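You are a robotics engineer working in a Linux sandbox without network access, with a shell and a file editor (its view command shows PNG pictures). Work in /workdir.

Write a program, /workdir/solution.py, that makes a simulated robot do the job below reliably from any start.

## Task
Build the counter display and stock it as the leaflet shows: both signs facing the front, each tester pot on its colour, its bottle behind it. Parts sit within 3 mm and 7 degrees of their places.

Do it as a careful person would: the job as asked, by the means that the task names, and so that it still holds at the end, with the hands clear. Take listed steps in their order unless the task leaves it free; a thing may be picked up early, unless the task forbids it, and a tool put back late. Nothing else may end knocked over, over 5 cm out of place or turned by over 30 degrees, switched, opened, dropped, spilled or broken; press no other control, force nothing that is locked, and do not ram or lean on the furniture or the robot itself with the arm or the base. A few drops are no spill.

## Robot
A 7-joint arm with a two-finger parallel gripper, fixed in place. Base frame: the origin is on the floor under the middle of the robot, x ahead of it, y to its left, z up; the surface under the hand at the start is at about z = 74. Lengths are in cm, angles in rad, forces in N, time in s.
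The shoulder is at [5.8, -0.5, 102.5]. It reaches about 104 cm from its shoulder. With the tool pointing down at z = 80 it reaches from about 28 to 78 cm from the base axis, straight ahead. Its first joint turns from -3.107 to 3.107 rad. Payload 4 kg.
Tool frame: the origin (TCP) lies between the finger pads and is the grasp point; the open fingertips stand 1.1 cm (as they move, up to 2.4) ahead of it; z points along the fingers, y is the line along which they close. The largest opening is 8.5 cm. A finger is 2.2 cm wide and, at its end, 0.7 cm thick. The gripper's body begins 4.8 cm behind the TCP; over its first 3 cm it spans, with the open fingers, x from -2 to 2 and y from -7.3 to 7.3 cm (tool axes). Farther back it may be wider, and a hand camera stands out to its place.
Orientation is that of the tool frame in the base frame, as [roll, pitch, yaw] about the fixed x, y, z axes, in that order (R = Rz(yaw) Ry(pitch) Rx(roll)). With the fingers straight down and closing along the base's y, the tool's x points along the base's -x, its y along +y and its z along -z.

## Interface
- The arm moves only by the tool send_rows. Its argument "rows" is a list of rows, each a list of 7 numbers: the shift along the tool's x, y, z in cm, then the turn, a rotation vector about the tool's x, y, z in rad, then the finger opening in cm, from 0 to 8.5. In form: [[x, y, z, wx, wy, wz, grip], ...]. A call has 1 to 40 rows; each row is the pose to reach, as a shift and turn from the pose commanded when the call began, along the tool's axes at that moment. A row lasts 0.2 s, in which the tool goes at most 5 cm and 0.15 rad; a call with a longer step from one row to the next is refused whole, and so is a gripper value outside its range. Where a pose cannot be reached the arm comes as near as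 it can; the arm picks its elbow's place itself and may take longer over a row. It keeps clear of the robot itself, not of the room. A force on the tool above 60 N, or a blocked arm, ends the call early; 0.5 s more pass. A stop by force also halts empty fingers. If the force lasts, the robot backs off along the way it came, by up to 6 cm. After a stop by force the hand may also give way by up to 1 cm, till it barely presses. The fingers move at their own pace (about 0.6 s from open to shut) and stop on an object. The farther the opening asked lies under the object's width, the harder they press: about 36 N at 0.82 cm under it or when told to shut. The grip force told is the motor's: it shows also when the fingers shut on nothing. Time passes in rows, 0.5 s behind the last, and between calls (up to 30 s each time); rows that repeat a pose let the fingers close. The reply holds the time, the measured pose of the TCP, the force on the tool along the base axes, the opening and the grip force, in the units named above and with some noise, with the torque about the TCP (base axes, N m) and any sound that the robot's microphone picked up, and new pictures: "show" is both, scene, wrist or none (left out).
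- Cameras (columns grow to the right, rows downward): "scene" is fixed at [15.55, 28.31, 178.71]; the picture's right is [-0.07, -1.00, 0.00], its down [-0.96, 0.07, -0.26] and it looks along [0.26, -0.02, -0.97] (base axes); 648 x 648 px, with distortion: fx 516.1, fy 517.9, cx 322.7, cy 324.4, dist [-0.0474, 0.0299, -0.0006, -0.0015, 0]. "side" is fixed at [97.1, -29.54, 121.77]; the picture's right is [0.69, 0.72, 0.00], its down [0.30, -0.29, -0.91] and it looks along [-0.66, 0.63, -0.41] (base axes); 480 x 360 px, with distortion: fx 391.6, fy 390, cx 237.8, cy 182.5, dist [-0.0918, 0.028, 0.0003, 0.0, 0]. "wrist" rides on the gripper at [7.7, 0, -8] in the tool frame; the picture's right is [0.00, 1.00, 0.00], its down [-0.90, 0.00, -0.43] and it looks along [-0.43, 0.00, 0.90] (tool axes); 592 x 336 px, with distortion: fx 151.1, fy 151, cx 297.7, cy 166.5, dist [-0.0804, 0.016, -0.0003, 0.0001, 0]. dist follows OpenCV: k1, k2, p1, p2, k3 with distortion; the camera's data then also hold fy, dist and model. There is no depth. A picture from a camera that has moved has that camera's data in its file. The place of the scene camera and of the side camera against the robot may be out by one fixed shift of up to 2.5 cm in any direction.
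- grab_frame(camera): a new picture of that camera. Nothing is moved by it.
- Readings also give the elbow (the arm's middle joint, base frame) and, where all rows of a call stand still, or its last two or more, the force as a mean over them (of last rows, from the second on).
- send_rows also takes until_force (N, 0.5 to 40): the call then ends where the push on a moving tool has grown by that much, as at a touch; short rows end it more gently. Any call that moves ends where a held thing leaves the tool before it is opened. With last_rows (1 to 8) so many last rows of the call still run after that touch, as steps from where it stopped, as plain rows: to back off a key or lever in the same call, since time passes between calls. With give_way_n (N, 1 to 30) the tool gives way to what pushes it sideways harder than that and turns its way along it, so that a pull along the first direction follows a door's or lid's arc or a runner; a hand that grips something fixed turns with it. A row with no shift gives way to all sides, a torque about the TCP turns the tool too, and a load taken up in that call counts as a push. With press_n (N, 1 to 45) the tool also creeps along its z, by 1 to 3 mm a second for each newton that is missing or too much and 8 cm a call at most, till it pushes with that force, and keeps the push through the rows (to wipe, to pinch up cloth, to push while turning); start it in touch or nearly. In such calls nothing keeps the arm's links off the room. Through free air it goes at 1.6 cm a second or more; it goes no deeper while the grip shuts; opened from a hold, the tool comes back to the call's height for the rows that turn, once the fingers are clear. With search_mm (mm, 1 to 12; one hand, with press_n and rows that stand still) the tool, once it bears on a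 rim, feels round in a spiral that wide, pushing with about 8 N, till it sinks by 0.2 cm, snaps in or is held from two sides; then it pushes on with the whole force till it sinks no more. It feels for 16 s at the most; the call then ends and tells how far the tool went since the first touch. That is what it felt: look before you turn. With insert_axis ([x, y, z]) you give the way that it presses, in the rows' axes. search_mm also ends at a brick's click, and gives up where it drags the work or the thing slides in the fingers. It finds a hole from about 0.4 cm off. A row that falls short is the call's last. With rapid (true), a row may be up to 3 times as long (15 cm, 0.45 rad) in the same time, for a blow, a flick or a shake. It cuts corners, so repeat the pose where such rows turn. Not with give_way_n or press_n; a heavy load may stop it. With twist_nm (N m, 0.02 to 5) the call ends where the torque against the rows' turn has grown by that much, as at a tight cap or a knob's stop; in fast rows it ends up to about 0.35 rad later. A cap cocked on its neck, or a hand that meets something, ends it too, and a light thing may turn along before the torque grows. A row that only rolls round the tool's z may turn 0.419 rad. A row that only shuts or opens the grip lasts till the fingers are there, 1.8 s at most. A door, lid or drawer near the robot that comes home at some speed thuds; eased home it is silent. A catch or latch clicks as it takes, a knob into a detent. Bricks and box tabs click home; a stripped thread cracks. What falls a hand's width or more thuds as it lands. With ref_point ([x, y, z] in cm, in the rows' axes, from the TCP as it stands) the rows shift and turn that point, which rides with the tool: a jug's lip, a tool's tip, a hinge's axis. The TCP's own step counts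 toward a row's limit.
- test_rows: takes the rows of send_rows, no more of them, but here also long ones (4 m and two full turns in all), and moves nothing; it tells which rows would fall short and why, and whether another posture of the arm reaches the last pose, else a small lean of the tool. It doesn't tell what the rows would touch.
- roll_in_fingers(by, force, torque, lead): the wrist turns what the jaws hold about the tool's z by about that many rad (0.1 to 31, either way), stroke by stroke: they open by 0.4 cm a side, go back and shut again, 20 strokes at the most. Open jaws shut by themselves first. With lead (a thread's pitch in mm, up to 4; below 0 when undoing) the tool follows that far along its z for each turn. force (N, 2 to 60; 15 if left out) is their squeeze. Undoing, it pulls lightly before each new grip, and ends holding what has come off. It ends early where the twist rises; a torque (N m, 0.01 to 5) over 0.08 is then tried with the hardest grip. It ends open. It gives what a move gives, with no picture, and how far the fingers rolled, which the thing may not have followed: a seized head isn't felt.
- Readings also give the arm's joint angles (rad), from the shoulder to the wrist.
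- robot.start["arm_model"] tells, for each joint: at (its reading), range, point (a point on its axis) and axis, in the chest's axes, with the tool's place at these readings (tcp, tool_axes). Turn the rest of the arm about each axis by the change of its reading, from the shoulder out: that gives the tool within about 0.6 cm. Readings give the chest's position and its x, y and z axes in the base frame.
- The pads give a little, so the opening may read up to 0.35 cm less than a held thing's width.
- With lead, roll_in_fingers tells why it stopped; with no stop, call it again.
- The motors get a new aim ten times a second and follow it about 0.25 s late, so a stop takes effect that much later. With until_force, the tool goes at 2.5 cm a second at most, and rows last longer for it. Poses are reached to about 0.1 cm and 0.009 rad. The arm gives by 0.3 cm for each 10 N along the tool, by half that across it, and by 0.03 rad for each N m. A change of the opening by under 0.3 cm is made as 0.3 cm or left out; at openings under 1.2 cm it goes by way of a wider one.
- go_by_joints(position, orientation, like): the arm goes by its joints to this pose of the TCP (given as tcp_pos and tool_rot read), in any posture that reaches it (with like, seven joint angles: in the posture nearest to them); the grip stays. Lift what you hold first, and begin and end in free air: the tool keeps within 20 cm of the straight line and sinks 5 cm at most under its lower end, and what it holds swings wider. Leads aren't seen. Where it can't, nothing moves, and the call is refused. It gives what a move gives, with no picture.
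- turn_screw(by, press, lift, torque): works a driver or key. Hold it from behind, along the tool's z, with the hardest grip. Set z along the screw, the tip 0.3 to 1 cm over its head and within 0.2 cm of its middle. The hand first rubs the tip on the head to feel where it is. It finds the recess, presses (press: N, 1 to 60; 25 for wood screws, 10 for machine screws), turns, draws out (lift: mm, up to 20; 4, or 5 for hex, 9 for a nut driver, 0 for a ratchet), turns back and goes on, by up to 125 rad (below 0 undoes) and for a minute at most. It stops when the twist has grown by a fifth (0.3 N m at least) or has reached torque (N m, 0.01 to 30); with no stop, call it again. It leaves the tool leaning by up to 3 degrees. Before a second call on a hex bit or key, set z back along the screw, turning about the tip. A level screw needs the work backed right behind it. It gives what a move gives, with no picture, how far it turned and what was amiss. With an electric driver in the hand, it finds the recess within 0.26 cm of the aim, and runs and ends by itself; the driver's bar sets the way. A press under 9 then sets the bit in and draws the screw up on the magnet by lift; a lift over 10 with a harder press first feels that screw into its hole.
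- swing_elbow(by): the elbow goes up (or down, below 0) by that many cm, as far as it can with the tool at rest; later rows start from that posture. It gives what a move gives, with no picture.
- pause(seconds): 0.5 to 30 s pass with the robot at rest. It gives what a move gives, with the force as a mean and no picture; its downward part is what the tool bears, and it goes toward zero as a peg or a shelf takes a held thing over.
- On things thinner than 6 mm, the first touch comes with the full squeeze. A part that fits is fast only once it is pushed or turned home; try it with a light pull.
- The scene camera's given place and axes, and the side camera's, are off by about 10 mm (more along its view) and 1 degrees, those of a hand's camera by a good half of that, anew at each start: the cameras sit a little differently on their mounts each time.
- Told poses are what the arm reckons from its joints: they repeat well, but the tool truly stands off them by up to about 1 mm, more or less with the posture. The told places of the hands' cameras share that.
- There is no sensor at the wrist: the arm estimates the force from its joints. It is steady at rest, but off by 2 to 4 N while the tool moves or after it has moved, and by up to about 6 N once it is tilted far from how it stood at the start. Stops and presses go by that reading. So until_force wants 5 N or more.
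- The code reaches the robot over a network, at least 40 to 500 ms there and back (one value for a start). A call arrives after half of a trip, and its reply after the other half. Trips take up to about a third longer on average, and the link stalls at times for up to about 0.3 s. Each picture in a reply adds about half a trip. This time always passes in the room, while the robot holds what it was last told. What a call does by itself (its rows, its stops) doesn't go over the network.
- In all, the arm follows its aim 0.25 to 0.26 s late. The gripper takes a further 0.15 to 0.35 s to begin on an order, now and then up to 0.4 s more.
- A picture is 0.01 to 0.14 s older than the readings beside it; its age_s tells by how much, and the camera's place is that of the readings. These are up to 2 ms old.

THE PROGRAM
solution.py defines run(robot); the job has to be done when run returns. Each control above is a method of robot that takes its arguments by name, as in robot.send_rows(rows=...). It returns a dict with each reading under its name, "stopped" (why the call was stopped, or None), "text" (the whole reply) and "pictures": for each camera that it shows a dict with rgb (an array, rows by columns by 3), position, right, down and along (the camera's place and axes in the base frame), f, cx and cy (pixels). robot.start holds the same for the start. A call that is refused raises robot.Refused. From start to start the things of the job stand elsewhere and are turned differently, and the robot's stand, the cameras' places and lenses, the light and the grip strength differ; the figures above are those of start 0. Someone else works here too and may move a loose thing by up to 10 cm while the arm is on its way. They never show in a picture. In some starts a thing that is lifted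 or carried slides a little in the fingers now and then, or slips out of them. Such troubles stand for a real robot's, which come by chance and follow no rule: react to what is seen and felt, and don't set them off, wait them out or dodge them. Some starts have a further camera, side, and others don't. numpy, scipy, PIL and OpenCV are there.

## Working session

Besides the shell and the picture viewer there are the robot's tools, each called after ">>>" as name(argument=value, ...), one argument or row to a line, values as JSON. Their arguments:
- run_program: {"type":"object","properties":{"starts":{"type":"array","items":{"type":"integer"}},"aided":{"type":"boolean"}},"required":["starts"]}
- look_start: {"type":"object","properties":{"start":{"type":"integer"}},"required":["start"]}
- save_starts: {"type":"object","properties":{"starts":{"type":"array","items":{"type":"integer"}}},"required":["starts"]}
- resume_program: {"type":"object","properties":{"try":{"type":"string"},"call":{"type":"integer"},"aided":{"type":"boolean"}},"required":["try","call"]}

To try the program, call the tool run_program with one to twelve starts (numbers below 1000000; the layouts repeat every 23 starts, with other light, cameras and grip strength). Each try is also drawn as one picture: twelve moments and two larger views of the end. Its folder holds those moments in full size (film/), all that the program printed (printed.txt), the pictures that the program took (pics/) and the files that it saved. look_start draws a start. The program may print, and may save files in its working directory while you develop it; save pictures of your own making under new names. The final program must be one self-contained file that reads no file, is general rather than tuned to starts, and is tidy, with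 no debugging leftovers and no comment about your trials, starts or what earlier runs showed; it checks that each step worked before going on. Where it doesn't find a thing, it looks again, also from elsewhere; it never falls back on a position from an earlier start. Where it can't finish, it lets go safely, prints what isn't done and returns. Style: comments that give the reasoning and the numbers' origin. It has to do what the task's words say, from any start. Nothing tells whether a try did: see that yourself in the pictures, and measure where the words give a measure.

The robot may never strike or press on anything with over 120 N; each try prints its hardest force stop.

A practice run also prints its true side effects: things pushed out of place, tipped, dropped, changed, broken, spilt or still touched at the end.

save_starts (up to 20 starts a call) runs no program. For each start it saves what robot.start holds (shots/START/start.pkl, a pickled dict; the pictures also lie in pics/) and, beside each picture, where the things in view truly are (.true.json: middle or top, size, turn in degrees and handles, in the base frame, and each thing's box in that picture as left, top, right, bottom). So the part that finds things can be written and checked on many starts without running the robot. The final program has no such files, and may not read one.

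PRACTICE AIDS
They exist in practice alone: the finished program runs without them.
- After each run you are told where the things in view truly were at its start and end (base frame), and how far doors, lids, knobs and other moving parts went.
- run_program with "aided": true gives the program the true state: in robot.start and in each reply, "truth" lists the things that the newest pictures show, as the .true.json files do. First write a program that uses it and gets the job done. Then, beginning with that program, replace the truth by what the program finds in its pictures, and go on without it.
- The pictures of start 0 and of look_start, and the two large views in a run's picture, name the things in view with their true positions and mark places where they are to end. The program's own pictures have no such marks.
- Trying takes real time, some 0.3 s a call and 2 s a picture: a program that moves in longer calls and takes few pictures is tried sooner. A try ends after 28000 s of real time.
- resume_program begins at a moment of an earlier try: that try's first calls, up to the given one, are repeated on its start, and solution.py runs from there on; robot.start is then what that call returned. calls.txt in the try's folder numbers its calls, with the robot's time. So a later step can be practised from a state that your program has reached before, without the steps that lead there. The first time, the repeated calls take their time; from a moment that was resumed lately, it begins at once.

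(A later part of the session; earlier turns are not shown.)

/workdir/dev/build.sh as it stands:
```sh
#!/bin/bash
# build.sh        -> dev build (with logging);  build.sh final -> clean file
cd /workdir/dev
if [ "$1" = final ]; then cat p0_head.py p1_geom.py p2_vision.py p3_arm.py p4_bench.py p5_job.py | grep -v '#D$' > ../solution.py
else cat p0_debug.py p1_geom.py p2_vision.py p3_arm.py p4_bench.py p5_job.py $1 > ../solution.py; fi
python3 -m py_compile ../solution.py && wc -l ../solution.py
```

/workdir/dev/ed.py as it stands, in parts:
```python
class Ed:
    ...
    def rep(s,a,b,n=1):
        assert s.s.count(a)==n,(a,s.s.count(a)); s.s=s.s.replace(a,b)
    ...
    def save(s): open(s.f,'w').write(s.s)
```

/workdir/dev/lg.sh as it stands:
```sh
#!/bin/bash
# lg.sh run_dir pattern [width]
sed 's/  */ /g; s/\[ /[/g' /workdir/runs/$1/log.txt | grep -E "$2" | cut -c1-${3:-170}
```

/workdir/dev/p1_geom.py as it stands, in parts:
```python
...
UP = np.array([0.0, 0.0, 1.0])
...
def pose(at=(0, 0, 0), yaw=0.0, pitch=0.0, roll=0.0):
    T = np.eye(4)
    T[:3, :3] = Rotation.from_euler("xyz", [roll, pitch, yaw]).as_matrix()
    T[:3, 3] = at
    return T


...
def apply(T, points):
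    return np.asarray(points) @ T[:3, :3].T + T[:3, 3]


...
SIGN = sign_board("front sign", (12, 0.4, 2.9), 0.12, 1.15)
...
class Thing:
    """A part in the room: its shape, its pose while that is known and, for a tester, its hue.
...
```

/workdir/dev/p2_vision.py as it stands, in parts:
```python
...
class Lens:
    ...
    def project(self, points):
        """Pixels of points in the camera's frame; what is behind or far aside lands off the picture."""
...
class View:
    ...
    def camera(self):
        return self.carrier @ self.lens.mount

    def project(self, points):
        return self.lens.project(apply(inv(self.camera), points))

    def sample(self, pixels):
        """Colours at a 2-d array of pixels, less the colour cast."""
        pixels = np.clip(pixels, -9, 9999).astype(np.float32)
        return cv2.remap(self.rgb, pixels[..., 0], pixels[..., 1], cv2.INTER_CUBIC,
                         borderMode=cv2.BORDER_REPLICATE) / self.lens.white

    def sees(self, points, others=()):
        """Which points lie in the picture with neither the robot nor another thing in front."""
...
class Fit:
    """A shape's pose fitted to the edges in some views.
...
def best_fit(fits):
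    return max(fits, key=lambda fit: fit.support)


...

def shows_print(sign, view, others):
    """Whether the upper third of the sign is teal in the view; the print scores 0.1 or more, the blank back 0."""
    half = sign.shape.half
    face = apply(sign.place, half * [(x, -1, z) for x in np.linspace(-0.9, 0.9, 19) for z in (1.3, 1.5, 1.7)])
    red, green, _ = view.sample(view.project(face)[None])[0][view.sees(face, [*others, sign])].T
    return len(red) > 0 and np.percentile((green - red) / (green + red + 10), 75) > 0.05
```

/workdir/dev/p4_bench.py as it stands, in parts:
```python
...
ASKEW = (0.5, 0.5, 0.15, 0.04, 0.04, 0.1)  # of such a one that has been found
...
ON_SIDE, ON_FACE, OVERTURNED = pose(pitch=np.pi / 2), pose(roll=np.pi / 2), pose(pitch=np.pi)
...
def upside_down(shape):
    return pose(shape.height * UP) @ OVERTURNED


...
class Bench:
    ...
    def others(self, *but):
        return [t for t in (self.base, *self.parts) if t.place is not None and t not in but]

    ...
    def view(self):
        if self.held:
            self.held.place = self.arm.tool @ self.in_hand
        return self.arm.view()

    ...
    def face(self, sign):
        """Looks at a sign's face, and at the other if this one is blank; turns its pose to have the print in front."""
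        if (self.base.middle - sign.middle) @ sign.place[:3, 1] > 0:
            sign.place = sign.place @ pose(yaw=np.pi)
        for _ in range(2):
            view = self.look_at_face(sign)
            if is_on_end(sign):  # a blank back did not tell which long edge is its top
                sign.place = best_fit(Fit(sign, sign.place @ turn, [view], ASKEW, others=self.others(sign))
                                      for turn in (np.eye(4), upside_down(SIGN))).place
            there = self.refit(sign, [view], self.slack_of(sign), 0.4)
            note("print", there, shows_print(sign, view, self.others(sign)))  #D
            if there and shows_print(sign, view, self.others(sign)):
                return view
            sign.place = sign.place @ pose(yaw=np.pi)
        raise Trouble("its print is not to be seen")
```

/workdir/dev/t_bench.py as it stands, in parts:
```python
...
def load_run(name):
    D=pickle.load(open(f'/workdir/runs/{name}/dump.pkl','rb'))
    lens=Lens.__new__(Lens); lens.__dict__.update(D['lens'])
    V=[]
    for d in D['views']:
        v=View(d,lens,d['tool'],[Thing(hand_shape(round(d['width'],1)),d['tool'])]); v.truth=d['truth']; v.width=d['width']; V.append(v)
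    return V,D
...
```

View /tmp/a.png

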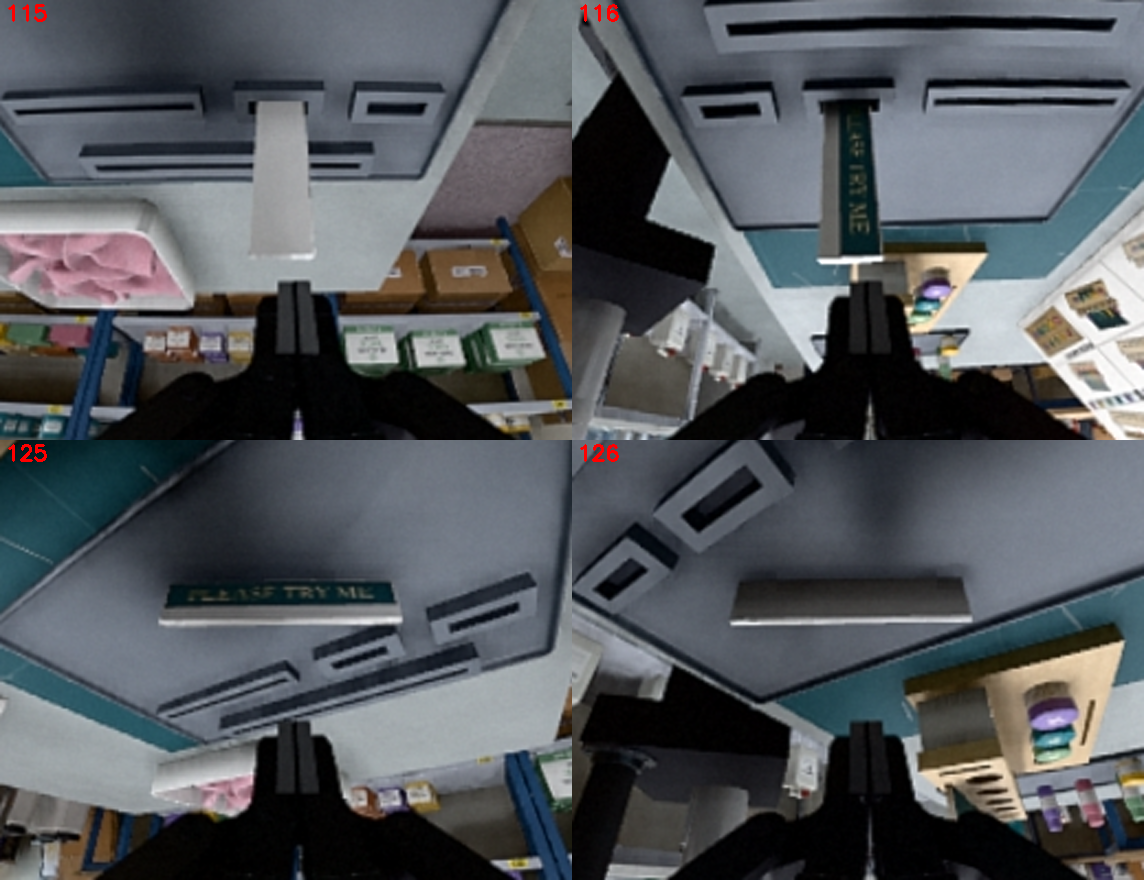

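```bash
cd /workdir/dev; export OMP_NUM_THREADS=1; cat ed.py; for r in 024_start0 024_start1 025_start3 025_start4 025_start5 026_start2 026_start4 026_start7; do [ -d ../runs/$r ] && { echo $r; ./lg.sh $r 'view|fit front|print' 120 | grep -B2 '^print' | grep -B1 -A1 'tilt \(8[0-9]\|9[0-9]\)$' | grep -v '^--' | paste - - - | sed 's/d \[[^]]*\]//' | cut -c1-150; }; done; cat t_bench.py | head -40
```

```text
class Ed:
    def __init__(s,f): s.f=f; s.s=open(f).read()
    def rep(s,a,b,n=1):
        assert s.s.count(a)==n,(a,s.s.count(a)); s.s=s.s.replace(a,b)
    def between(s,a,b,new):
        i=s.s.index(a); j=s.s.index(b,i); s.s=s.s[:i]+new+s.s[j:]
    def save(s): open(s.f,'w').write(s.s)
024_start0
 view 58	fit front sign sup 0.838 147  truth-off [-0.45 0.33 -0.28] tilt 90	print 0.254
024_start1
 view 64	fit front sign sup 0.768 146  truth-off [-0.48 0.32 -0.26] tilt 90	print 0.207
025_start3
025_start4
 view 68	fit front sign sup 0.456 79  truth-off [1.12 -12.38 4.37] tilt 90	print True False
 view 69	fit front sign sup 0.708 79  truth-off [-2.51 -9.07 4.11] tilt 90	print True False
 view 82	fit front sign sup 0.46 97  truth-off [-2.52 2.53 4.55] tilt 90	print True False
 view 83	fit front sign sup 0.412 136  truth-off [-2.44 2.15 4.4 ] tilt 90	print True False
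 view 92	fit front sign sup 0.706 146  truth-off [-0.11 0.15 -0.19] tilt 90	print True True
 view 133	fit front sign sup 0.486 94  truth-off [0.88 0.49 -1.09] tilt 90	print True True
 view 156	fit front sign sup 0.424 155  truth-off [-16.03 -4.84 4.56] tilt 90	print True False
 view 157	fit front sign sup 0.344 143  truth-off [-10.84 0.65 5.92] tilt 90	print False False
 view 176	fit front sign sup 0.378 78  truth-off [-3.28 -6.73 -11.29] tilt 90	print False False
 view 177	fit front sign sup 0.632 117  truth-off [0.24 9.65 -9.85] tilt 90	print True False
 view 186	fit front sign sup 0.53 140  truth-off [1.42 -1.26 -1.15] tilt 90	print True False
 view 187	fit front sign sup 0.624 144  truth-off [0.22 -0.29 -0.27] tilt 90	print True False
 view 192	fit front sign sup 0.581 174  truth-off [-0.06 0.18 -0.17] tilt 90	print True False
 view 193	fit front sign sup 0.722 145  truth-off [0.16 -0.22 -0.11] tilt 90	print True True
025_start5
026_start2
 view 70	fit front sign sup 0.552 146  truth-off [-0.16 0.13 -0.07] tilt 90	print True False
 view 71	fit front sign sup 0.659 146  truth-off [-0.19 0.07 -0.24] tilt 90	print True True
 view 106	fit front sign sup 0.321 145  truth-off [5.71 -1.5 5.26] tilt 88	print False False
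 view 107	fit front sign sup 0.186 147  truth-off [5.72 -1.31 5.3 ] tilt 88	print False False
 view 116	fit front sign sup 0.698 146  truth-off [-0.08 -0.15 -0.29] tilt 90	print True True
026_start4
 view 76	fit front sign sup 0.756 146  truth-off [-0.07 0.3 -0.18] tilt 90	print True True
 view 115	fit front sign sup 0.513 145  truth-off [-0.09 0.24 -0.14] tilt 90	print True False
 view 116	fit front sign sup 0.7 146  truth-off [0.18 -0.16 -0.42] tilt 90	print True True
026_start7
 view 106	fit front sign sup 0.442 146  truth-off [0.17 -0.09 0.08] tilt 90	print True False
 view 107	fit front sign sup 0.788 146  truth-off [0.2 -0.09 -0.08] tilt 90	print True True
import pickle,sys,time,types
src=''.join(open('/workdir/dev/'+f).read() for f in ('p1_geom.py','p2_vision.py','p3_arm.py','p4_bench.py','p5_job.py'))
exec(src)
np.set_printoptions(precision=3,suppress=True,linewidth=200)
LOG=[];TRUTH=[]
VERBOSE=False
def note(*a):
    LOG.append(a)
    if VERBOSE: print(*[round(float(v),3) if isinstance(v,(float,np.floating)) else v for v in a])
def off_truth(thing,place=None):
    place=thing.place if place is None else place
    c=place[:3,3]+place[:3,2]*thing.shape.height/2
    T=[t for t in TRUTH if thing.shape.name in t['name']]
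    return round(float(min(norm(c-t['centre']) for t in T)),2) if T else -1
SH={'display base':BASE,'display step':STEP,'display side':SIDE,'header board':HEADER,'front sign':SIGN,'tester pot':POT,'tester bottle':BOTTLE}
def truepose(t):
    return pose(np.array(t['centre'])-[0,0,t['size'][2]/2],np.radians(t['yaw']))
def load_run(name):
    D=pickle.load(open(f'/workdir/runs/{name}/dump.pkl','rb'))
    lens=Lens.__new__(Lens); lens.__dict__.update(D['lens'])
    V=[]
    for d in D['views']:
        v=View(d,lens,d['tool'],[Thing(hand_shape(round(d['width'],1)),d['tool'])]); v.truth=d['truth']; v.width=d['width']; V.append(v)
    return V,D
def truth_of(V):
    T={}
    for v in V:
        for t in v.truth or []: T[(t['name'],*np.round(np.array(t['centre'])/1.5))]=t
    return list(T.values())
HUES=np.radians([-9,42,105,-173,-92])
def make_job(run,V,idx):
    start=int(run.split('start')[1])
    st=pickle.load(open(f'/workdir/shots/{start if start<40 else start%23}/start.pkl','rb'))
    job=Job(types.SimpleNamespace(start=st)); job.arm.lens=V[0].lens
    TRUTH[:]=truth_of([V[i] for i in idx])
    base=[t for t in TRUTH if 'base' in t['name']][0]
    job.base.place=truepose(base); job.table=73.95
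    for h,p,b in zip(HUES,job.pots,job.bottles): p.hue=b.hue=h
    return job
```

```bash
cd /workdir/dev; export OMP_NUM_THREADS=1; cat > /tmp/e.py <<'EOF'
from ed import Ed
e=Ed('p2_vision.py')
i=e.s.index('def shows_print')
e.s=e.s[:i]+'''def teal_at_top(sign, view, others):
    """How teal the upper third of the sign's front is in the view, point by point."""
    half = sign.shape.half
    face = apply(sign.place, half * [(x, -1, z) for x in np.linspace(-0.9, 0.9, 19) for z in (1.3, 1.5, 1.7)])
    red, green, _ = view.sample(view.project(face)[None])[0][view.sees(face, [*others, sign])].T
    return (green - red) / (green + red + 10) if len(red) else np.zeros(1)


def shows_print(sign, view, others):
    """The print scores 0.1 or more between its letters, the blank back 0."""
    return np.percentile(teal_at_top(sign, view, others), 75) > 0.05
'''
e.save()
e=Ed('p4_bench.py')
e.rep('''                sign.place = best_fit(Fit(sign, sign.place @ turn, [view], ASKEW, others=self.others(sign))
                                      for turn in (np.eye(4), upside_down(SIGN))).place
''','''                sign.place = max((sign.place, sign.place @ upside_down(SIGN)),
                                 key=lambda place: teal_at_top(Thing(SIGN, place), view, self.others(sign)).mean())
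''')
e.save()
EOF
PYTHONPATH=. python3 /tmp/e.py; cat > t_teal.py <<'EOF'
from t_bench import *
rng=np.random.default_rng(0)
for run,idx in [('024_start0',[58]),('024_start1',[64]),('025_start4',[92,193]),('026_start2',[71,116]),('026_start4',[76,116]),('026_start7',[107])]:
    V,D=load_run(run)
    for i in idx:
        v=V[i]; t=[t for t in v.truth if 'sign' in t['name']][0]; c=np.array(t['centre'])
        yaw=np.radians([u for u in v.truth+V[1].truth+V[2].truth+V[3].truth if 'side' in u['name']][-1]['yaw'])
        # facing the camera
        best=None
        for y in np.arange(0,2*np.pi,0.05):
            p=pose(c,y)@ON_SIDE@pose(-1.45*UP)
            s=-p[:3,1]@(v.camera[:3,3]-c)
            if best is None or s>best[0]: best=(s,p)
        p=best[1]; res=[]
        for d in (-0.5,-0.25,0,0.25,0.5):
            q=p@pose((0,0,d)); a=[teal_at_top(Thing(SIGN,x),v,[]).mean() for x in (q,q@upside_down(SIGN))]
            res.append(np.round(a[0]-a[1],2))
        print(run,i,res)
EOF
python3 t_teal.py
```

```text
024_start0 58 [np.float64(0.16), np.float64(0.11), np.float64(0.14), np.float64(0.03), np.float64(-0.04)]
024_start1 64 [np.float64(0.13), np.float64(0.11), np.float64(0.12), np.float64(0.03), np.float64(-0.04)]
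025_start4 92 [np.float64(0.31), np.float64(0.21), np.float64(0.22), np.float64(0.14), np.float64(0.01)]
025_start4 193 [np.float64(0.05), np.float64(-0.11), np.float64(-0.32), np.float64(-0.28), np.float64(-0.34)]
026_start2 71 [np.float64(0.07), np.float64(-0.03), np.float64(-0.19), np.float64(-0.15), np.float64(-0.21)]
026_start2 116 [np.float64(0.17), np.float64(0.14), np.float64(0.16), np.float64(0.02), np.float64(-0.07)]
026_start4 76 [np.float64(0.06), np.float64(-0.03), np.float64(-0.2), np.float64(-0.17), np.float64(-0.22)]
026_start4 116 [np.float64(0.03), np.float64(-0.13), np.float64(-0.3), np.float64(-0.26), np.float64(-0.34)]
026_start7 107 [np.float64(0.17), np.float64(0.14), np.float64(0.16), np.float64(0.04), np.float64(-0.05)]
```

```bash
cd /workdir/dev; export OMP_NUM_THREADS=1; cat x_drop.py; sed -n 1,40p t_plan3.py; ./build.sh x_drop.py
```

```text
# ---- practice hook: open the fingers in mid carry
_follow, _grip, _init = Arm.follow, Job.grip, Job.__init__
def _init2(self, robot):
    _init(self, robot); self.arm.job = self
    self.rng = np.random.default_rng(int(abs(robot.start["pictures"]["scene"]["position"][0]) * 1000))
    pick = lambda ts, n: [ts[i] for i in self.rng.choice(len(ts), n, replace=False)]
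    self.todrop = pick(self.sides, 1) + pick(self.bottles, 2) + pick(self.pots, 2) + pick([self.step], int(self.rng.random() < 0.4))
def _follow2(self, poses, grip=None, show="none", **options):
    job = self.job
    if job.held in job.todrop and len(poses) > 12 and not options:
        job.todrop.remove(job.held); k = int(job.rng.integers(0, min(len(poses) - 6, 33))); shut = self.grip
        rows = [[*untwist(inv(self.tool) @ p).tolist(), shut if i < k else min(self.width + 1.5, 8.5)] for i, p in enumerate(poses[:k + 4])]
        try:
            self.read(self.robot.send_rows(rows=rows))
        except self.robot.Refused:
            return _follow(self, poses, grip, show, **options)
        note("FORCED DROP", job.held.shape.name, k, len(poses), self.tool[:3, 3])
        _follow(self, [self.tool] * 5, shut)
        self.reply["stopped"] = "forced drop"
        return False
    return _follow(self, poses, grip, show, **options)
Arm.follow, Job.__init__ = _follow2, _init2
from t_plan import *
def sim3(job,rng,move_base):
    arm=job.arm; out=[]; rooms=[]; arm.reply=dict(arm.reply); rows=[0]
    def move(*goals,grip=None,**k):
        P=arm.path(arm.tool,goals,1.5); op=max(arm.width,grip or 0); rows[0]+=len(arm.path(arm.tool,goals,4,True))
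        rooms.append((round(min(job.room(p,op) for p in P),1),job.held.shape.name[:3] if job.held else '-'))
        arm.tool=P[-1]; arm.reply['joint angles']=[0]*6+[arm.winding(arm.tool)]
        if grip is not None: arm.width=grip
    job.move=move; job.view=lambda:None
    job.draw_base=lambda L:(job.relocate(job.base,pose(-L*job.away)@job.base.place),out.append('DRAW%.1f'%L))
    job.header.place=job.header.place@pose(roll=rng.choice([-.06,0,.06])); job.sign.place=job.sign.place@pose(roll=rng.choice([-.17,0,.17]))
    for s in job.sides: s.place=s.place@pose(pitch=rng.choice([-.05,0,.05]))
    if move_base:
        for _ in range(200):
            a=rng.uniform(0,7); sh=np.array([np.cos(a),np.sin(a),0])*rng.uniform(3,10); new=pose(sh)@job.base.place@pose(yaw=rng.uniform(-.2,.2))
            P=apply(new,BASE.skin)
            if min(t.distance(P).min() for t in job.parts)>2.5 and job.leaflet.distance(P).min()>0: job.base.place=new; out.append('moved %.0f'%(sh@job.away)); break
    job.look_over(arm.bearing(job.base.middle))
    for thing,host,seat in job.steps:
        how=HANDLING[thing.shape]; name=thing.shape.name[:3]
        try:
            job.make_room()
            if thing.shape in(HEADER,SIGN):
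                s=thing; job.look_at(s.middle+.2*s.shape.height*UP,yaw_of(s.place)-np.pi/2,.55,16)
            p=job.plan(thing,host.place@seat,host)
            if not p and job.draw_till(lambda:job.plan(thing,host.place@seat,host),(2,4,7,10)): p=job.plan(thing,host.place@seat,host)
            if not p: raise Trouble('NONE')
            if p.cost>3.5: out.append('%s%.1f'%(name,p.cost))
            thing.place=p.start; g=p.start@p.grasp; over=job.over(thing,g,how.width)
            job.go(backed(g,max(over+3,job.table+10.5-g[2,3])),how.opening)
            arm.tool=backed(g,2.5); arm.width=how.width; job.held=thing; job.in_hand=inv(p.grasp); thing.home=p.start
            job.go(job.holding_at(p.goal,how.depth+3.5))
            thing.place=p.goal; job.held=None; arm.tool=p.goal@p.grasp; arm.width=how.loose
            arm.tool=arm.within_reach(backed(arm.tool,job.over(thing,arm.tool,arm.width)+2))
        except Trouble as e:
            out.append(name+':'+str(e)); thing.place=host.place@seat; job.held=None; arm.tool=raised(arm.tool,15)
        thing.host=host
    front,middle=yaw_of(job.base.place)-np.pi/2,apply(job.base.place,(0,0,6))
    try:
        for turn in(-.6,.6): job.look_at(middle,front+turn,.35,22)
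1877 ../solution.py
```

>>> run_program(
  starts=[41,44,49,52],
  aided=true,
)

```text
start 41: the program ran to its end; ended at 1452 s after 390 calls; force stops 0; side effects: none; picture: runs/027_start41/film.png
truly, at the start (base frame, cm): display base middle [51.9, 28.5, 74.9], turned 37.0 degrees; display side middle [26.5, 50.0, 77.8], turned -45.0 degrees; display side middle [21.1, 44.8, 77.8], turned -45.0 degrees; display step middle [35.3, 46.8, 75.1], turned 45.0 degrees; header board middle [25.6, 56.6, 80.9], turned 45.0 degrees; front sign middle [34.7, 58.1, 76.0], turned 45.0 degrees; tester pot middle [65.7, 7.8, 76.0], turned -55.0 degrees; tester bottle middle [80.0, 12.5, 78.0], turned -45.0 degrees; tester pot middle [78.6, 22.6, 76.0], turned -45.0 degrees; tester bottle middle [67.0, -0.7, 78.0], turned -45.0 degrees; tester pot middle [61.3, 4.9, 76.0], turned -45.0 degrees; tester bottle middle [84.4, 17.0, 78.0], turned -45.0 degrees; tester pot middle [70.0, 13.7, 76.0], turned -45.0 degrees; tester bottle middle [71.3, 3.7, 78.0], turned -45.0 degrees; tester pot middle [74.3, 18.2, 76.0], turned -45.0 degrees; tester bottle middle [75.7, 8.1, 78.0], turned -45.0 degrees
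truly, at the end (base frame, cm): display base middle [51.9, 28.5, 74.9], turned 37.0 degrees; display side middle [62.8, 35.4, 78.5], turned -134.0 degrees; display side middle [39.0, 24.3, 78.0], turned -144.0 degrees; display step middle [35.3, 46.8, 75.1], turned 45.0 degrees; header board middle [25.6, 56.6, 80.9], turned 45.0 degrees; front sign middle [34.7, 58.1, 76.0], turned 45.0 degrees; tester pot middle [45.7, 20.7, 76.6], turned -52.0 degrees; tester bottle middle [80.0, 12.5, 78.0], turned -45.0 degrees; tester pot middle [49.6, 23.5, 76.6], turned -66.0 degrees; tester bottle middle [67.0, -0.7, 78.0], turned -45.0 degrees; tester pot middle [53.5, 26.4, 76.6], turned -83.0 degrees; tester bottle middle [84.4, 17.0, 78.0], turned -45.0 degrees; tester pot middle [57.3, 29.2, 76.6], turned -64.0 degrees; tester bottle middle [71.3, 3.7, 78.0], turned -45.0 degrees; tester pot middle [61.2, 32.2, 76.6], turned -2.0 degrees; tester bottle middle [75.7, 8.1, 78.0], turned -45.0 degrees
Not done: a side is not in its place; the fingers met something.
Not done: a step is not in its place; what it rests on is missing.
Not done: a header board is not in its place; what it rests on is missing.
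Not done: a bottle is not in its place; what it rests on is missing.
Not done: a bottle is not in its place; what it rests on is missing.
Not done: a bottle is not in its place; what it rests on is missing.
Not done: a bottle is not in its place; what it rests on is missing.
Not done: a bottle is not in its place; what it rests on is missing.
Not done: a front sign is not in its place; no grasp suits it.
VERDICT ['side 5.27/90', 'step 21.27/0', 'header board 33.00/3', 'bottle 36.69/0', 'bottle 35.91/0', 'bottle 35.27/0', 'bottle 34.61/0', 'bottle 33.79/0', 'front sign 40.50/0']

start 44: the program ran to its end; ended at 2323 s after 621 calls; force stops 0; side effects: none; picture: runs/027_start44/film.png
truly, at the start (base frame, cm): display base middle [49.4, 26.8, 74.9], turned -56.0 degrees; display side middle [23.3, 46.7, 77.8], turned -45.0 degrees; display side middle [18.0, 41.4, 77.8], turned -45.0 degrees; display step middle [32.2, 43.5, 75.1], turned 45.0 degrees; header board middle [22.4, 53.2, 80.9], turned 45.0 degrees; front sign middle [31.5, 54.8, 76.0], turned 45.0 degrees; tester pot middle [61.5, 5.4, 76.0], turned -45.0 degrees; tester bottle middle [75.9, 8.5, 78.0], turned -45.0 degrees; tester pot middle [74.7, 18.5, 76.0], turned -45.0 degrees; tester bottle middle [62.8, -4.7, 78.0], turned -45.0 degrees; tester pot middle [57.1, 1.0, 76.0], turned -45.0 degrees; tester bottle middle [80.3, 12.9, 78.0], turned -45.0 degrees; tester pot middle [66.9, 8.0, 76.0], turned 158.0 degrees; tester bottle middle [67.2, -0.3, 78.0], turned -45.0 degrees; tester pot middle [70.3, 14.1, 76.0], turned -45.0 degrees; tester bottle middle [71.6, 4.1, 78.0], turned -45.0 degrees
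truly, at the end (base frame, cm): display base middle [34.3, 11.8, 74.8], turned -67.0 degrees; display side middle [33.2, 25.3, 78.0], turned -67.0 degrees; display side middle [43.3, 1.7, 78.0], turned -67.0 degrees; display step middle [38.2, 13.5, 81.0], turned -67.0 degrees; header board middle [39.7, 14.2, 87.0], turned -67.0 degrees; front sign middle [28.4, 9.3, 76.1], turned -67.0 degrees; tester pot middle [28.1, 19.6, 76.5], turned 68.0 degrees; tester bottle middle [33.5, 22.0, 84.5], turned 85.0 degrees; tester pot middle [30.0, 15.2, 76.5], turned -157.0 degrees; tester bottle middle [35.3, 17.5, 84.5], turned -97.0 degrees; tester pot middle [32.2, 43.5, 76.0], turned -120.0 degrees; tester bottle middle [37.3, 13.2, 84.5], turned -22.0 degrees; tester pot middle [42.4, 7.1, 77.4], turned 74.0 degrees; tester bottle middle [39.2, 8.7, 84.5], turned -49.0 degrees; tester pot middle [35.7, 2.0, 76.4], turned -33.0 degrees; tester bottle middle [41.1, 4.3, 84.5], turned -110.0 degrees
Not done: a header board is not in its place; it has left its seat.
Not done: a pot is not in its place; the arm fell short.
Not done: a pot is not in its place; the arm fell short.
VERDICT ['bottle 0.26/1', 'pot 4.83/1', 'pot 4.75/1', 'front sign 0.28/5']

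start 49: the program ran to its end; ended at 5577 s after 1486 calls; force stops 0; side effects: none; picture: runs/027_start49/film.png
truly, at the start (base frame, cm): display base middle [60.1, 35.7, 74.9], turned -52.0 degrees; display side middle [30.4, 53.7, 77.8], turned -45.0 degrees; display side middle [25.1, 48.4, 77.8], turned -45.0 degrees; display step middle [39.2, 50.6, 75.1], turned 45.0 degrees; header board middle [29.5, 60.3, 80.9], turned 45.0 degrees; front sign middle [38.5, 61.9, 76.0], turned 45.0 degrees; tester pot middle [68.0, 11.2, 76.0], turned -44.0 degrees; tester bottle middle [82.4, 14.6, 78.0], turned -44.0 degrees; tester pot middle [80.9, 24.6, 76.0], turned -44.0 degrees; tester bottle middle [69.4, 1.2, 78.0], turned -44.0 degrees; tester pot middle [63.7, 6.8, 76.0], turned -44.0 degrees; tester bottle middle [86.7, 19.0, 78.0], turned -44.0 degrees; tester pot middle [72.3, 15.7, 76.0], turned -44.0 degrees; tester bottle middle [73.7, 5.7, 78.0], turned -44.0 degrees; tester pot middle [76.6, 20.1, 76.0], turned -44.0 degrees; tester bottle middle [78.0, 10.1, 78.0], turned -44.0 degrees
truly, at the end (base frame, cm): display base middle [57.6, 33.3, 74.9], turned -53.0 degrees; display side middle [53.3, 46.1, 78.0], turned 127.0 degrees; display side middle [68.8, 25.7, 78.0], turned -53.0 degrees; display step middle [51.9, 39.8, 76.5], turned -22.0 degrees; header board middle [29.3, 60.5, 80.9], turned 45.0 degrees; front sign middle [38.5, 61.9, 76.0], turned 45.0 degrees; tester pot middle [39.3, 50.6, 76.0], turned 56.0 degrees; tester bottle middle [82.4, 14.6, 78.0], turned -44.0 degrees; tester pot middle [33.6, 45.0, 76.0], turned 101.0 degrees; tester bottle middle [69.4, 1.2, 78.0], turned -44.0 degrees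; tester pot middle [55.5, 31.7, 76.6], turned -151.0 degrees; tester bottle middle [86.7, 19.0, 78.0], turned -44.0 degrees; tester pot middle [58.4, 28.0, 76.6], turned -111.0 degrees; tester bottle middle [73.7, 5.7, 78.0], turned -44.0 degrees; tester pot middle [61.3, 24.0, 76.6], turned 101.0 degrees; tester bottle middle [78.0, 10.1, 78.0], turned -44.0 degrees
Not done: a step is not in its place; it is nowhere to be seen.
Not done: a header board is not in its place; what it rests on is missing.
Not done: a bottle is not in its place; what it rests on is missing.
Not done: a bottle is not in its place; what it rests on is missing.
Not done: a bottle is not in its place; what it rests on is missing.
Not done: a bottle is not in its place; what it rests on is missing.
Not done: a bottle is not in its place; what it rests on is missing.
Not done: a pot is not in its place; it did not go in.
Not done: a pot is not in its place; it did not go in.
Not done: a front sign is not in its place; no grasp suits it.
VERDICT ['side 0.05/180', 'step 10.90/180', 'header board 41.10/5', 'bottle 40.33/0', 'bottle 35.65/0', 'bottle 31.00/0', 'bottle 26.40/0', 'bottle 21.89/0', 'pot 9.60/0', 'pot 4.80/0', 'front sign 35.34/0']

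start 52: the program ran to its end; ended at 1459 s after 367 calls; force stops 0; side effects: tester bottle pink on the floor; picture: runs/027_start52/film.png
truly, at the start (base frame, cm): display base middle [51.6, 37.2, 74.9], turned -146.0 degrees; display side middle [26.9, 57.3, 77.8], turned -45.0 degrees; display side middle [21.6, 52.0, 77.8], turned -45.0 degrees; display step middle [35.7, 54.1, 75.1], turned 45.0 degrees; header board middle [26.0, 63.8, 80.9], turned 45.0 degrees; front sign middle [35.0, 65.4, 76.0], turned 45.0 degrees; tester pot middle [65.1, 15.9, 76.0], turned -49.0 degrees; tester bottle middle [79.7, 18.1, 78.0], turned -49.0 degrees; tester pot middle [79.1, 28.2, 76.0], turned -49.0 degrees; tester bottle middle [65.7, 5.8, 78.0], turned -49.0 degrees; tester pot middle [60.4, 11.9, 76.0], turned -49.0 degrees; tester bottle middle [84.3, 22.1, 78.0], turned -49.0 degrees; tester pot middle [69.7, 20.0, 76.0], turned -49.0 degrees; tester bottle middle [70.3, 9.9, 78.0], turned -49.0 degrees; tester pot middle [74.4, 24.1, 76.0], turned -49.0 degrees; tester bottle middle [75.0, 14.0, 78.0], turned -49.0 degrees
truly, at the end (base frame, cm): display base middle [51.6, 37.2, 74.9], turned -146.0 degrees; display side middle [64.7, 40.7, 78.0], turned -147.0 degrees; display side middle [43.4, 26.6, 78.0], turned -146.0 degrees; display step middle [54.1, 33.6, 81.0], turned -146.0 degrees; header board middle [55.0, 32.1, 87.0], turned -146.0 degrees; front sign middle [48.2, 42.5, 76.4], turned -147.0 degrees; tester pot middle [58.2, 44.8, 76.6], turned 45.0 degrees; tester bottle middle [37.7, 3.6, 1.3], turned 53.0 degrees; tester pot middle [54.1, 42.0, 76.6], turned -46.0 degrees; tester bottle middle [57.6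, 37.0, 84.5], turned 107.0 degrees; tester pot middle [50.2, 39.4, 76.6], turned 151.0 degrees; tester bottle middle [53.6, 34.4, 84.5], turned -74.0 degrees; tester pot middle [46.2, 36.8, 76.6], turned 170.0 degrees; tester bottle middle [49.6, 31.7, 84.5], turned 60.0 degrees; tester pot middle [42.2, 34.0, 76.6], turned 161.0 degrees; tester bottle middle [45.6, 29.1, 84.5], turned 166.0 degrees
Not done: a bottle is not in its place; it is nowhere to be seen.
VERDICT ['bottle 4.73/0']
```

```bash
cd /workdir/dev; for s in 41 44; do echo "--- $s"; ./lg.sh 027_start$s 'FORCED|TROUBLE|STAGE|DRAG|DRAW|SETTLE|base\?' 150 | head -48; done
```

```text
--- 41
FORCED DROP side 14 22 [59.42 39.3 85.67]
TROUBLE side forced drop [59.41 39.3 85.67] truth-off [-4.43 7.2 4.07] tilt 90
TROUBLE side the fingers met something [64.32 32.99 82.26] truth-off [-0.33 0.14 0.51] tilt 90
TROUBLE side no grasp suits it [63.94 32.01 88.93] truth-off [-0.67 0. 7.28] tilt 90
TROUBLE side the fingers met something [64.29 33.01 82.28] truth-off [-0.35 0.17 0.53] tilt 90
TROUBLE side no grasp suits it [63.87 32.18 88.86] truth-off [-0.71 0.18 7.21] tilt 90
TROUBLE side the fingers met something [64.36 32.96 82.19] truth-off [-0.17 -0.17 0.44] tilt 90
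TROUBLE side no grasp suits it [63.95 32.1 88.86] truth-off [-0.56 -0.19 7.21] tilt 90
TROUBLE side the fingers met something [64.23 33.32 82.22] truth-off [-0.31 0.18 0.47] tilt 90
TROUBLE side no grasp suits it [63.78 32.44 88.88] truth-off [-0.72 0.03 7.23] tilt 90
TROUBLE side the fingers met something [64.23 33.43 82.28] truth-off [-0.3 0.21 0.53] tilt 90
TROUBLE side no grasp suits it [63.91 32.44 88.9 ] truth-off [-0.58 0.05 7.25] tilt 90
TROUBLE side the fingers met something [64.26 33.42 82.22] truth-off [-0.26 0.1 0.47] tilt 90
FORCED DROP pot 7 14 [45.73 20.62 83.15]
TROUBLE pot forced drop [45.75 20.59 83.14] truth-off [-6.95 3.28 5.96] tilt 0
FORCED DROP pot 4 14 [53.43 26.37 85.51]
TROUBLE pot forced drop [53.54 26.34 85.49] truth-off [3.94 2.84 7.31] tilt 0
TROUBLE front sign no grasp suits it [35.56 56.36 86.13] truth-off [0.33 -1.2 8.89] tilt 0
TROUBLE front sign no grasp suits it [35.69 56.55 85.89] truth-off [0.46 -1. 8.66] tilt 0
base? 0.906 375 truth-off [0.04 -0.12 -0.03] tilt 0
TROUBLE side the fingers met something [64.27 33.63 82.28] truth-off [0.07 -0.08 0.53] tilt 90
TROUBLE side no grasp suits it [63.89 32.75 88.87] truth-off [-0.3 -0.15 7.22] tilt 90
TROUBLE side the fingers met something [63.91 33.87 82.2 ] truth-off [-0.32 0.13 0.45] tilt 90
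TROUBLE side no grasp suits it [63.56 33.05 88.85] truth-off [-0.66 0.13 7.2 ] tilt 90
TROUBLE side the fingers met something [63.93 33.9 82.19] truth-off [-0.41 0.15 0.44] tilt 90
TROUBLE side no grasp suits it [63.55 32.98 88.9 ] truth-off [-0.77 0.09 7.25] tilt 90
TROUBLE side the fingers met something [64.01 33.97 82.25] truth-off [-0.12 -0.08 0.5 ] tilt 90
TROUBLE side no grasp suits it [63.53 33.04 88.9 ] truth-off [-0.58 -0.16 7.25] tilt 90
TROUBLE side the fingers met something [63.89 34.21 82.24] truth-off [-0.22 0.22 0.49] tilt 90
TROUBLE side no grasp suits it [63.46 33.35 88.92] truth-off [-0.67 0.13 7.27] tilt 90
TROUBLE side the fingers met something [64.19 34.23 82.25] truth-off [0.28 0.39 0.5 ] tilt 90
TROUBLE side no grasp suits it [63.46 33.4 88.9 ] truth-off [-0.44 0.4 7.25] tilt 90
TROUBLE front sign no grasp suits it [35.69 56.54 86.02] truth-off [0.46 -1.02 8.79] tilt 0
TROUBLE front sign no grasp suits it [35.82 56.47 85.81] truth-off [0.59 -1.08 8.57] tilt 0
base? 0.913 375 truth-off [0.05 -0.08 -0.04] tilt 0
TROUBLE side the fingers met something [63.69 33.99 82.19] truth-off [-0.06 -0.07 0.44] tilt 90
TROUBLE side no grasp suits it [63.3 32.95 88.86] truth-off [-0.4 -0.24 7.21] tilt 90
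TROUBLE side the fingers met something [63.69 34.31 81.55] truth-off [-0.14 -0.06 -0.8 ] tilt 112
TROUBLE side stopped in row 5: the held thing left the tool; the commanded pose is [63.71 34.18 86.81] truth-off [0.46 -0.57 5.06] tilt 90
TROUBLE side no grasp suits it [63.06 33.34 88.9 ] truth-off [-0.16 -0.58 7.25] tilt 90
TROUBLE side the fingers met something [62.93 34.89 82.19] truth-off [-0.1 -0.16 0.44] tilt 90
TROUBLE side no grasp suits it [62.4 33.93 88.94] truth-off [-0.61 -0.26 7.29] tilt 90
TROUBLE side the fingers met something [62.77 35.25 82.24] truth-off [-0.08 -0.1 0.49] tilt 90
TROUBLE side no grasp suits it [62.4 34.19 88.85] truth-off [-0.43 -0.29 7.21] tilt 90
TROUBLE side the fingers met something [62.9 35.29 82.18] truth-off [0.09 -0.18 0.43] tilt 90
TROUBLE side no grasp suits it [62.17 34.46 88.91] truth-off [-0.66 -0.14 7.26] tilt 90
TROUBLE side the fingers met something [62.28 35.75 82.27] truth-off [-0.5 0.35 0.52] tilt 90
TROUBLE front sign no grasp suits it [35.75 56.54 85.97] truth-off [0.51 -1.02 8.73] tilt 0
--- 44
FORCED DROP side 2 20 [25.12 37.56 84.87]
TROUBLE side forced drop [25.02 37.63 84.86] truth-off [7. -3.77 3.81] tilt 0
FORCED DROP step 13 27 [48.93 31.88 88.32]
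TROUBLE step forced drop [48.91 31.88 88.32] truth-off [3.91 -2.82 11.12] tilt 0
DRAW 7.25
base? 0.853 258 truth-off [-0.02 0.03 -0.11] tilt 0
TROUBLE step it is not where it was [45.07 34.8 84.38] truth-off [3.87 4.81 7.18] tilt 0
DRAW 7.25
base? 0.855 245 truth-off [0.1 0.08 -0.12] tilt 0
TROUBLE step it is not where it was [41.24 29.91 84.36] truth-off [4.44 4.51 7.16] tilt 0
DRAW 7.25
base? 0.837 247 truth-off [0.08 0.07 -0.05] tilt 1
TROUBLE step it is not where it was [36.77 25.39 84.33] truth-off [4.97 5.09 7.23] tilt 1
TROUBLE step stopped in row 5: the held thing left the tool; the commanded pose is [32.36 19.94 80.5 ] truth-off [0.24 -0.09 3.5 ] tilt 1
FORCED DROP bottle 17 58 [54.82 16.09 95.54]
TROUBLE bottle forced drop [54.83 16.1 95.56] truth-off [1.01 5.48 16.73] tilt 90
STAGE bottle 4.033 takes 47 w 7.2 bite 0.8 lean [-0. -0.] 0.0 tilt 89.997 90.0
STAGE bottle 1.034 takes 58 w 2.6 bite 1.107 lean [0.55 -0. ] -1.018 tilt 89.821 0.0
FORCED DROP bottle 2 23 [58.79 3.87 93.28]
TROUBLE bottle forced drop [58.79 3.85 93.23] truth-off [-8.31 0.52 11.82] tilt 0
STAGE pot 0.416 takes 77 w 3.4 bite 0.8 lean [-0. 0.] -0.0 tilt 0.009 0.0
FORCED DROP pot 11 21 [32.2 43.44 89.31]
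TROUBLE pot forced drop [32.15 43.35 89.21] truth-off [0.24 12.55 11.93] tilt 89
STAGE pot 4.039 takes 11 w 3.4 bite 0.8 lean [-0. -0.] -0.006 tilt 89.662 90.0
STAGE pot 1.082 takes 24 w 3.4 bite 1.257 lean [0.55 -0. ] -1.009 tilt 89.327 0.0
TROUBLE pot no grasp suits it [32.68 43.42 88.05] truth-off [0.19 0.37 10.51] tilt 0
STAGE pot 0.414 takes 78 w 3.4 bite 0.8 lean [-0. 0.] 0.0 tilt 0.003 0.0
TROUBLE pot no grasp suits it [32.04 43.06 88.09] truth-off [0.23 -0.44 10.55] tilt 0
FORCED DROP pot 12 25 [33.74 5.49 100.89]
TROUBLE pot forced drop [33.77 5.52 100.92] truth-off [-8.53 -0.76 22.17] tilt 179
DRAG [3.031 -1.75 0. ] 3.73
DRAG [3.031 -1.75 0. ] 3.93
TROUBLE pot it is nowhere to be seen [31.43 57.32 87.99] truth-off [-3.2 17.33 10.45] tilt 0
TROUBLE pot it is nowhere to be seen [42.02 51.33 88.01] truth-off [7.45 11.39 10.48] tilt 0
TROUBLE front sign it did not go in [28.44 9.26 77.91] truth-off [-0.05 0.08 0.76] tilt 1
base? 0.986 159 truth-off [0.09 0.06 -0.12] tilt 1
TROUBLE front sign it did not go in [28.42 9.31 77.94] truth-off [-0.08 0.03 0.79] tilt 1
base? 0.987 159 truth-off [0.08 0.03 -0.13] tilt 1
SETTLE
base? 0.928 214 truth-off [0.08 0.01 -0.14] tilt 1
STAGE pot 0.415 takes 78 w 3.4 bite 0.8 lean [0. 0.] -0.0 tilt 0.019 0.0
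TROUBLE pot no grasp suits it [31.89 43.16 88.06] truth-off [0.09 -0.34 10.53] tilt 0
TROUBLE pot it is nowhere to be seen [45.61 33.54 99.76] truth-off [13.22 -9.71 22.21] tilt 0
DRAG [-3.5 0. 0. ] 0.726
STAGE pot 0.998 takes 31 w 3.4 bite 1.257 lean [0.55 -0. ] -0.996 tilt 88.574 0.0
TROUBLE pot it is not where it was [24.31 51.12 90.61] truth-off [-7.36 6.98 13.26] tilt 0
TROUBLE pot the arm fell short [45.81 33.44 99.97] truth-off [13.43 -9.79 22.42] tilt 0
TROUBLE pot the arm fell short [45.8 33.44 99.97] truth-off [13.42 -9.79 22.42] tilt 0
```

```bash
cd /workdir/dev; export OMP_NUM_THREADS=1; ./lg.sh 027_start44 'FORCED|TROUBLE|DRAW|spot step|view|plan' 150 | awk '/FORCED DROP step/{f=1} f' | head -14; ./lg.sh 027_start41 'FORCED|TROUBLE|spot side|view|plan|fit side|bite' 170 | awk '/FORCED DROP side/{f=1} f' | head -24; ./lg.sh 027_start49 'FORCED|TROUBLE|DRAW' 150 | head -12;  ./lg.sh 027_start52 'FORCED|TROUBLE|DRAW|STAGE' 150 | head -20
```

```text
FORCED DROP step 13 27 [48.93 31.88 88.32]
TROUBLE step forced drop [48.91 31.88 88.32] truth-off [3.91 -2.82 11.12] tilt 0
 view 28
 view 29
 view 30
 view 31
spot step [(1.35, 0.97, 0, 1024)] truth-off [0.08 0.08 -0.09] tilt 0
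plan step 1.088 lean -0.0 wind 2.133 1.626
DRAW 7.25
 view 32
 view 33
plan step 1.229 lean -0.0 wind 2.133 1.534
 view 34
TROUBLE step it is not where it was [45.07 34.8 84.38] truth-off [3.87 4.81 7.18] tilt 0
FORCED DROP side 14 22 [59.42 39.3 85.67]
TROUBLE side forced drop [59.41 39.3 85.67] truth-off [-4.43 7.2 4.07] tilt 90
 view 17
 view 18
 view 19
 view 20
spot side [(1.12, 0.65, 0, 204)] truth-off [-0.2 0.3 -0.6] tilt 90
 view 21
 view 22
 view 23
 view 24
spot side [(1.28, 0.76, 2, 264), (1.05, 0.7, 5, 266)] truth-off [-0.26 0.2 -0.6 ] tilt 90
plan side 1.252 lean 0.0 wind 0.198 -0.004
 view 25
fit side sup 0.647 50 d [0.028 0.025 0.006 -0.001 -0.005 0.023] truth-off [-0.26 0.23 -0.6 ] tilt 90
 view 26
bite 0.831 -1.444
TROUBLE side the fingers met something [64.32 32.99 82.26] truth-off [-0.33 0.14 0.51] tilt 90
 view 27
 view 28
 view 29
 view 30
spot side [(1.21, 0.69, 2, 216), (1.08, 0.74, 3, 265)] truth-off [-0.27 0.16 -0.61] tilt 90
TROUBLE side no grasp suits it [63.94 32.01 88.93] truth-off [-0.67 0. 7.28] tilt 90
DRAW 3.75
FORCED DROP side 5 15 [53.27 46.01 87.25]
TROUBLE side forced drop [53.23 46.04 87.27] truth-off [2.63 0.84 7.86] tilt 90
TROUBLE step the fingers met something [39.47 50.85 77.98] truth-off [1.42 -2.59 2.21] tilt 0
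FORCED DROP step 12 26 [56.3 39.62 88.65]
TROUBLE step forced drop [56.29 39.61 88.63] truth-off [4.61 0.01 11.46] tilt 180
TROUBLE step it is nowhere to be seen [39.43 39.8 99.95] truth-off [-12.17 0.19 22.76] tilt 180
TROUBLE step it is nowhere to be seen [39.48 39.8 99.9 ] truth-off [-12.13 0.2 22.72] tilt 180
TROUBLE pot it did not go in [49.73 39.35 81.17] truth-off [0.01 0. 0.79] tilt 2
TROUBLE pot it did not go in [49.81 39.2 81.14] truth-off [0.01 0. 0.76] tilt 0
TROUBLE pot it did not go in [49.96 39.28 80.97] truth-off [-0.04 -0.01 0.59] tilt 0
TROUBLE pot it did not go in [49.78 39.4 81.26] truth-off [-0.04 -0.05 0.88] tilt 1
FORCED DROP side 11 23 [62.16 41.79 87.03]
TROUBLE side forced drop [62.11 41.72 87.04] truth-off [8.06 -2.74 4.84] tilt 0
FORCED DROP bottle 32 47 [61.65 39.29 107.52]
TROUBLE bottle forced drop [61.64 39.31 107.44] truth-off [11.8 19.47 28.79] tilt 90
TROUBLE bottle it is nowhere to be seen [31.1 79.76 88.5 ] truth-off [-53.36 59.39 7.38] tilt 0
TROUBLE bottle it is nowhere to be seen [27.26 76.55 88.51] truth-off [-56.05 55.37 7.2 ] tilt 0
FORCED DROP bottle 2 27 [63.49 15.7 92.02]
TROUBLE bottle forced drop [63.48 15.7 92. ] truth-off [-1.6 5.84 10.47] tilt 0
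FORCED DROP pot 9 57 [64.83 23.01 92.35]
TROUBLE pot forced drop [64.83 23.03 92.39] truth-off [-4.85 0.91 14.78] tilt 89
STAGE pot 4.042 takes 17 w 3.4 bite 0.8 lean [0. -0.] 0.023 tilt 88.709 90.0
STAGE pot 1.106 takes 23 w 3.4 bite 1.257 lean [0.55 -0. ] -1.006 tilt 89.16 0.0
FORCED DROP pot 3 28 [67.84 26.38 92.37]
TROUBLE pot forced drop [67.84 26.39 92.35] truth-off [-6.1 1.98 14.84] tilt 0
TROUBLE pot it is not where it was [74.29 23.57 84.41] truth-off [5.75 2.82 6.9 ] tilt 0
TROUBLE bottle no grasp suits it [49.63 38.34 93.33] truth-off [-2.84 3.49 5.47] tilt 0
TROUBLE bottle it is nowhere to be seen [27.23 76.34 88.56] truth-off [-25.38 42.82 0.74] tilt 0
TROUBLE bottle no grasp suits it [49.61 38.44 93.27] truth-off [-2.86 3.58 5.41] tilt 0
TROUBLE bottle it is nowhere to be seen [24.81 75.51 88.56] truth-off [-29.25 42.24 0.7 ] tilt 0
```

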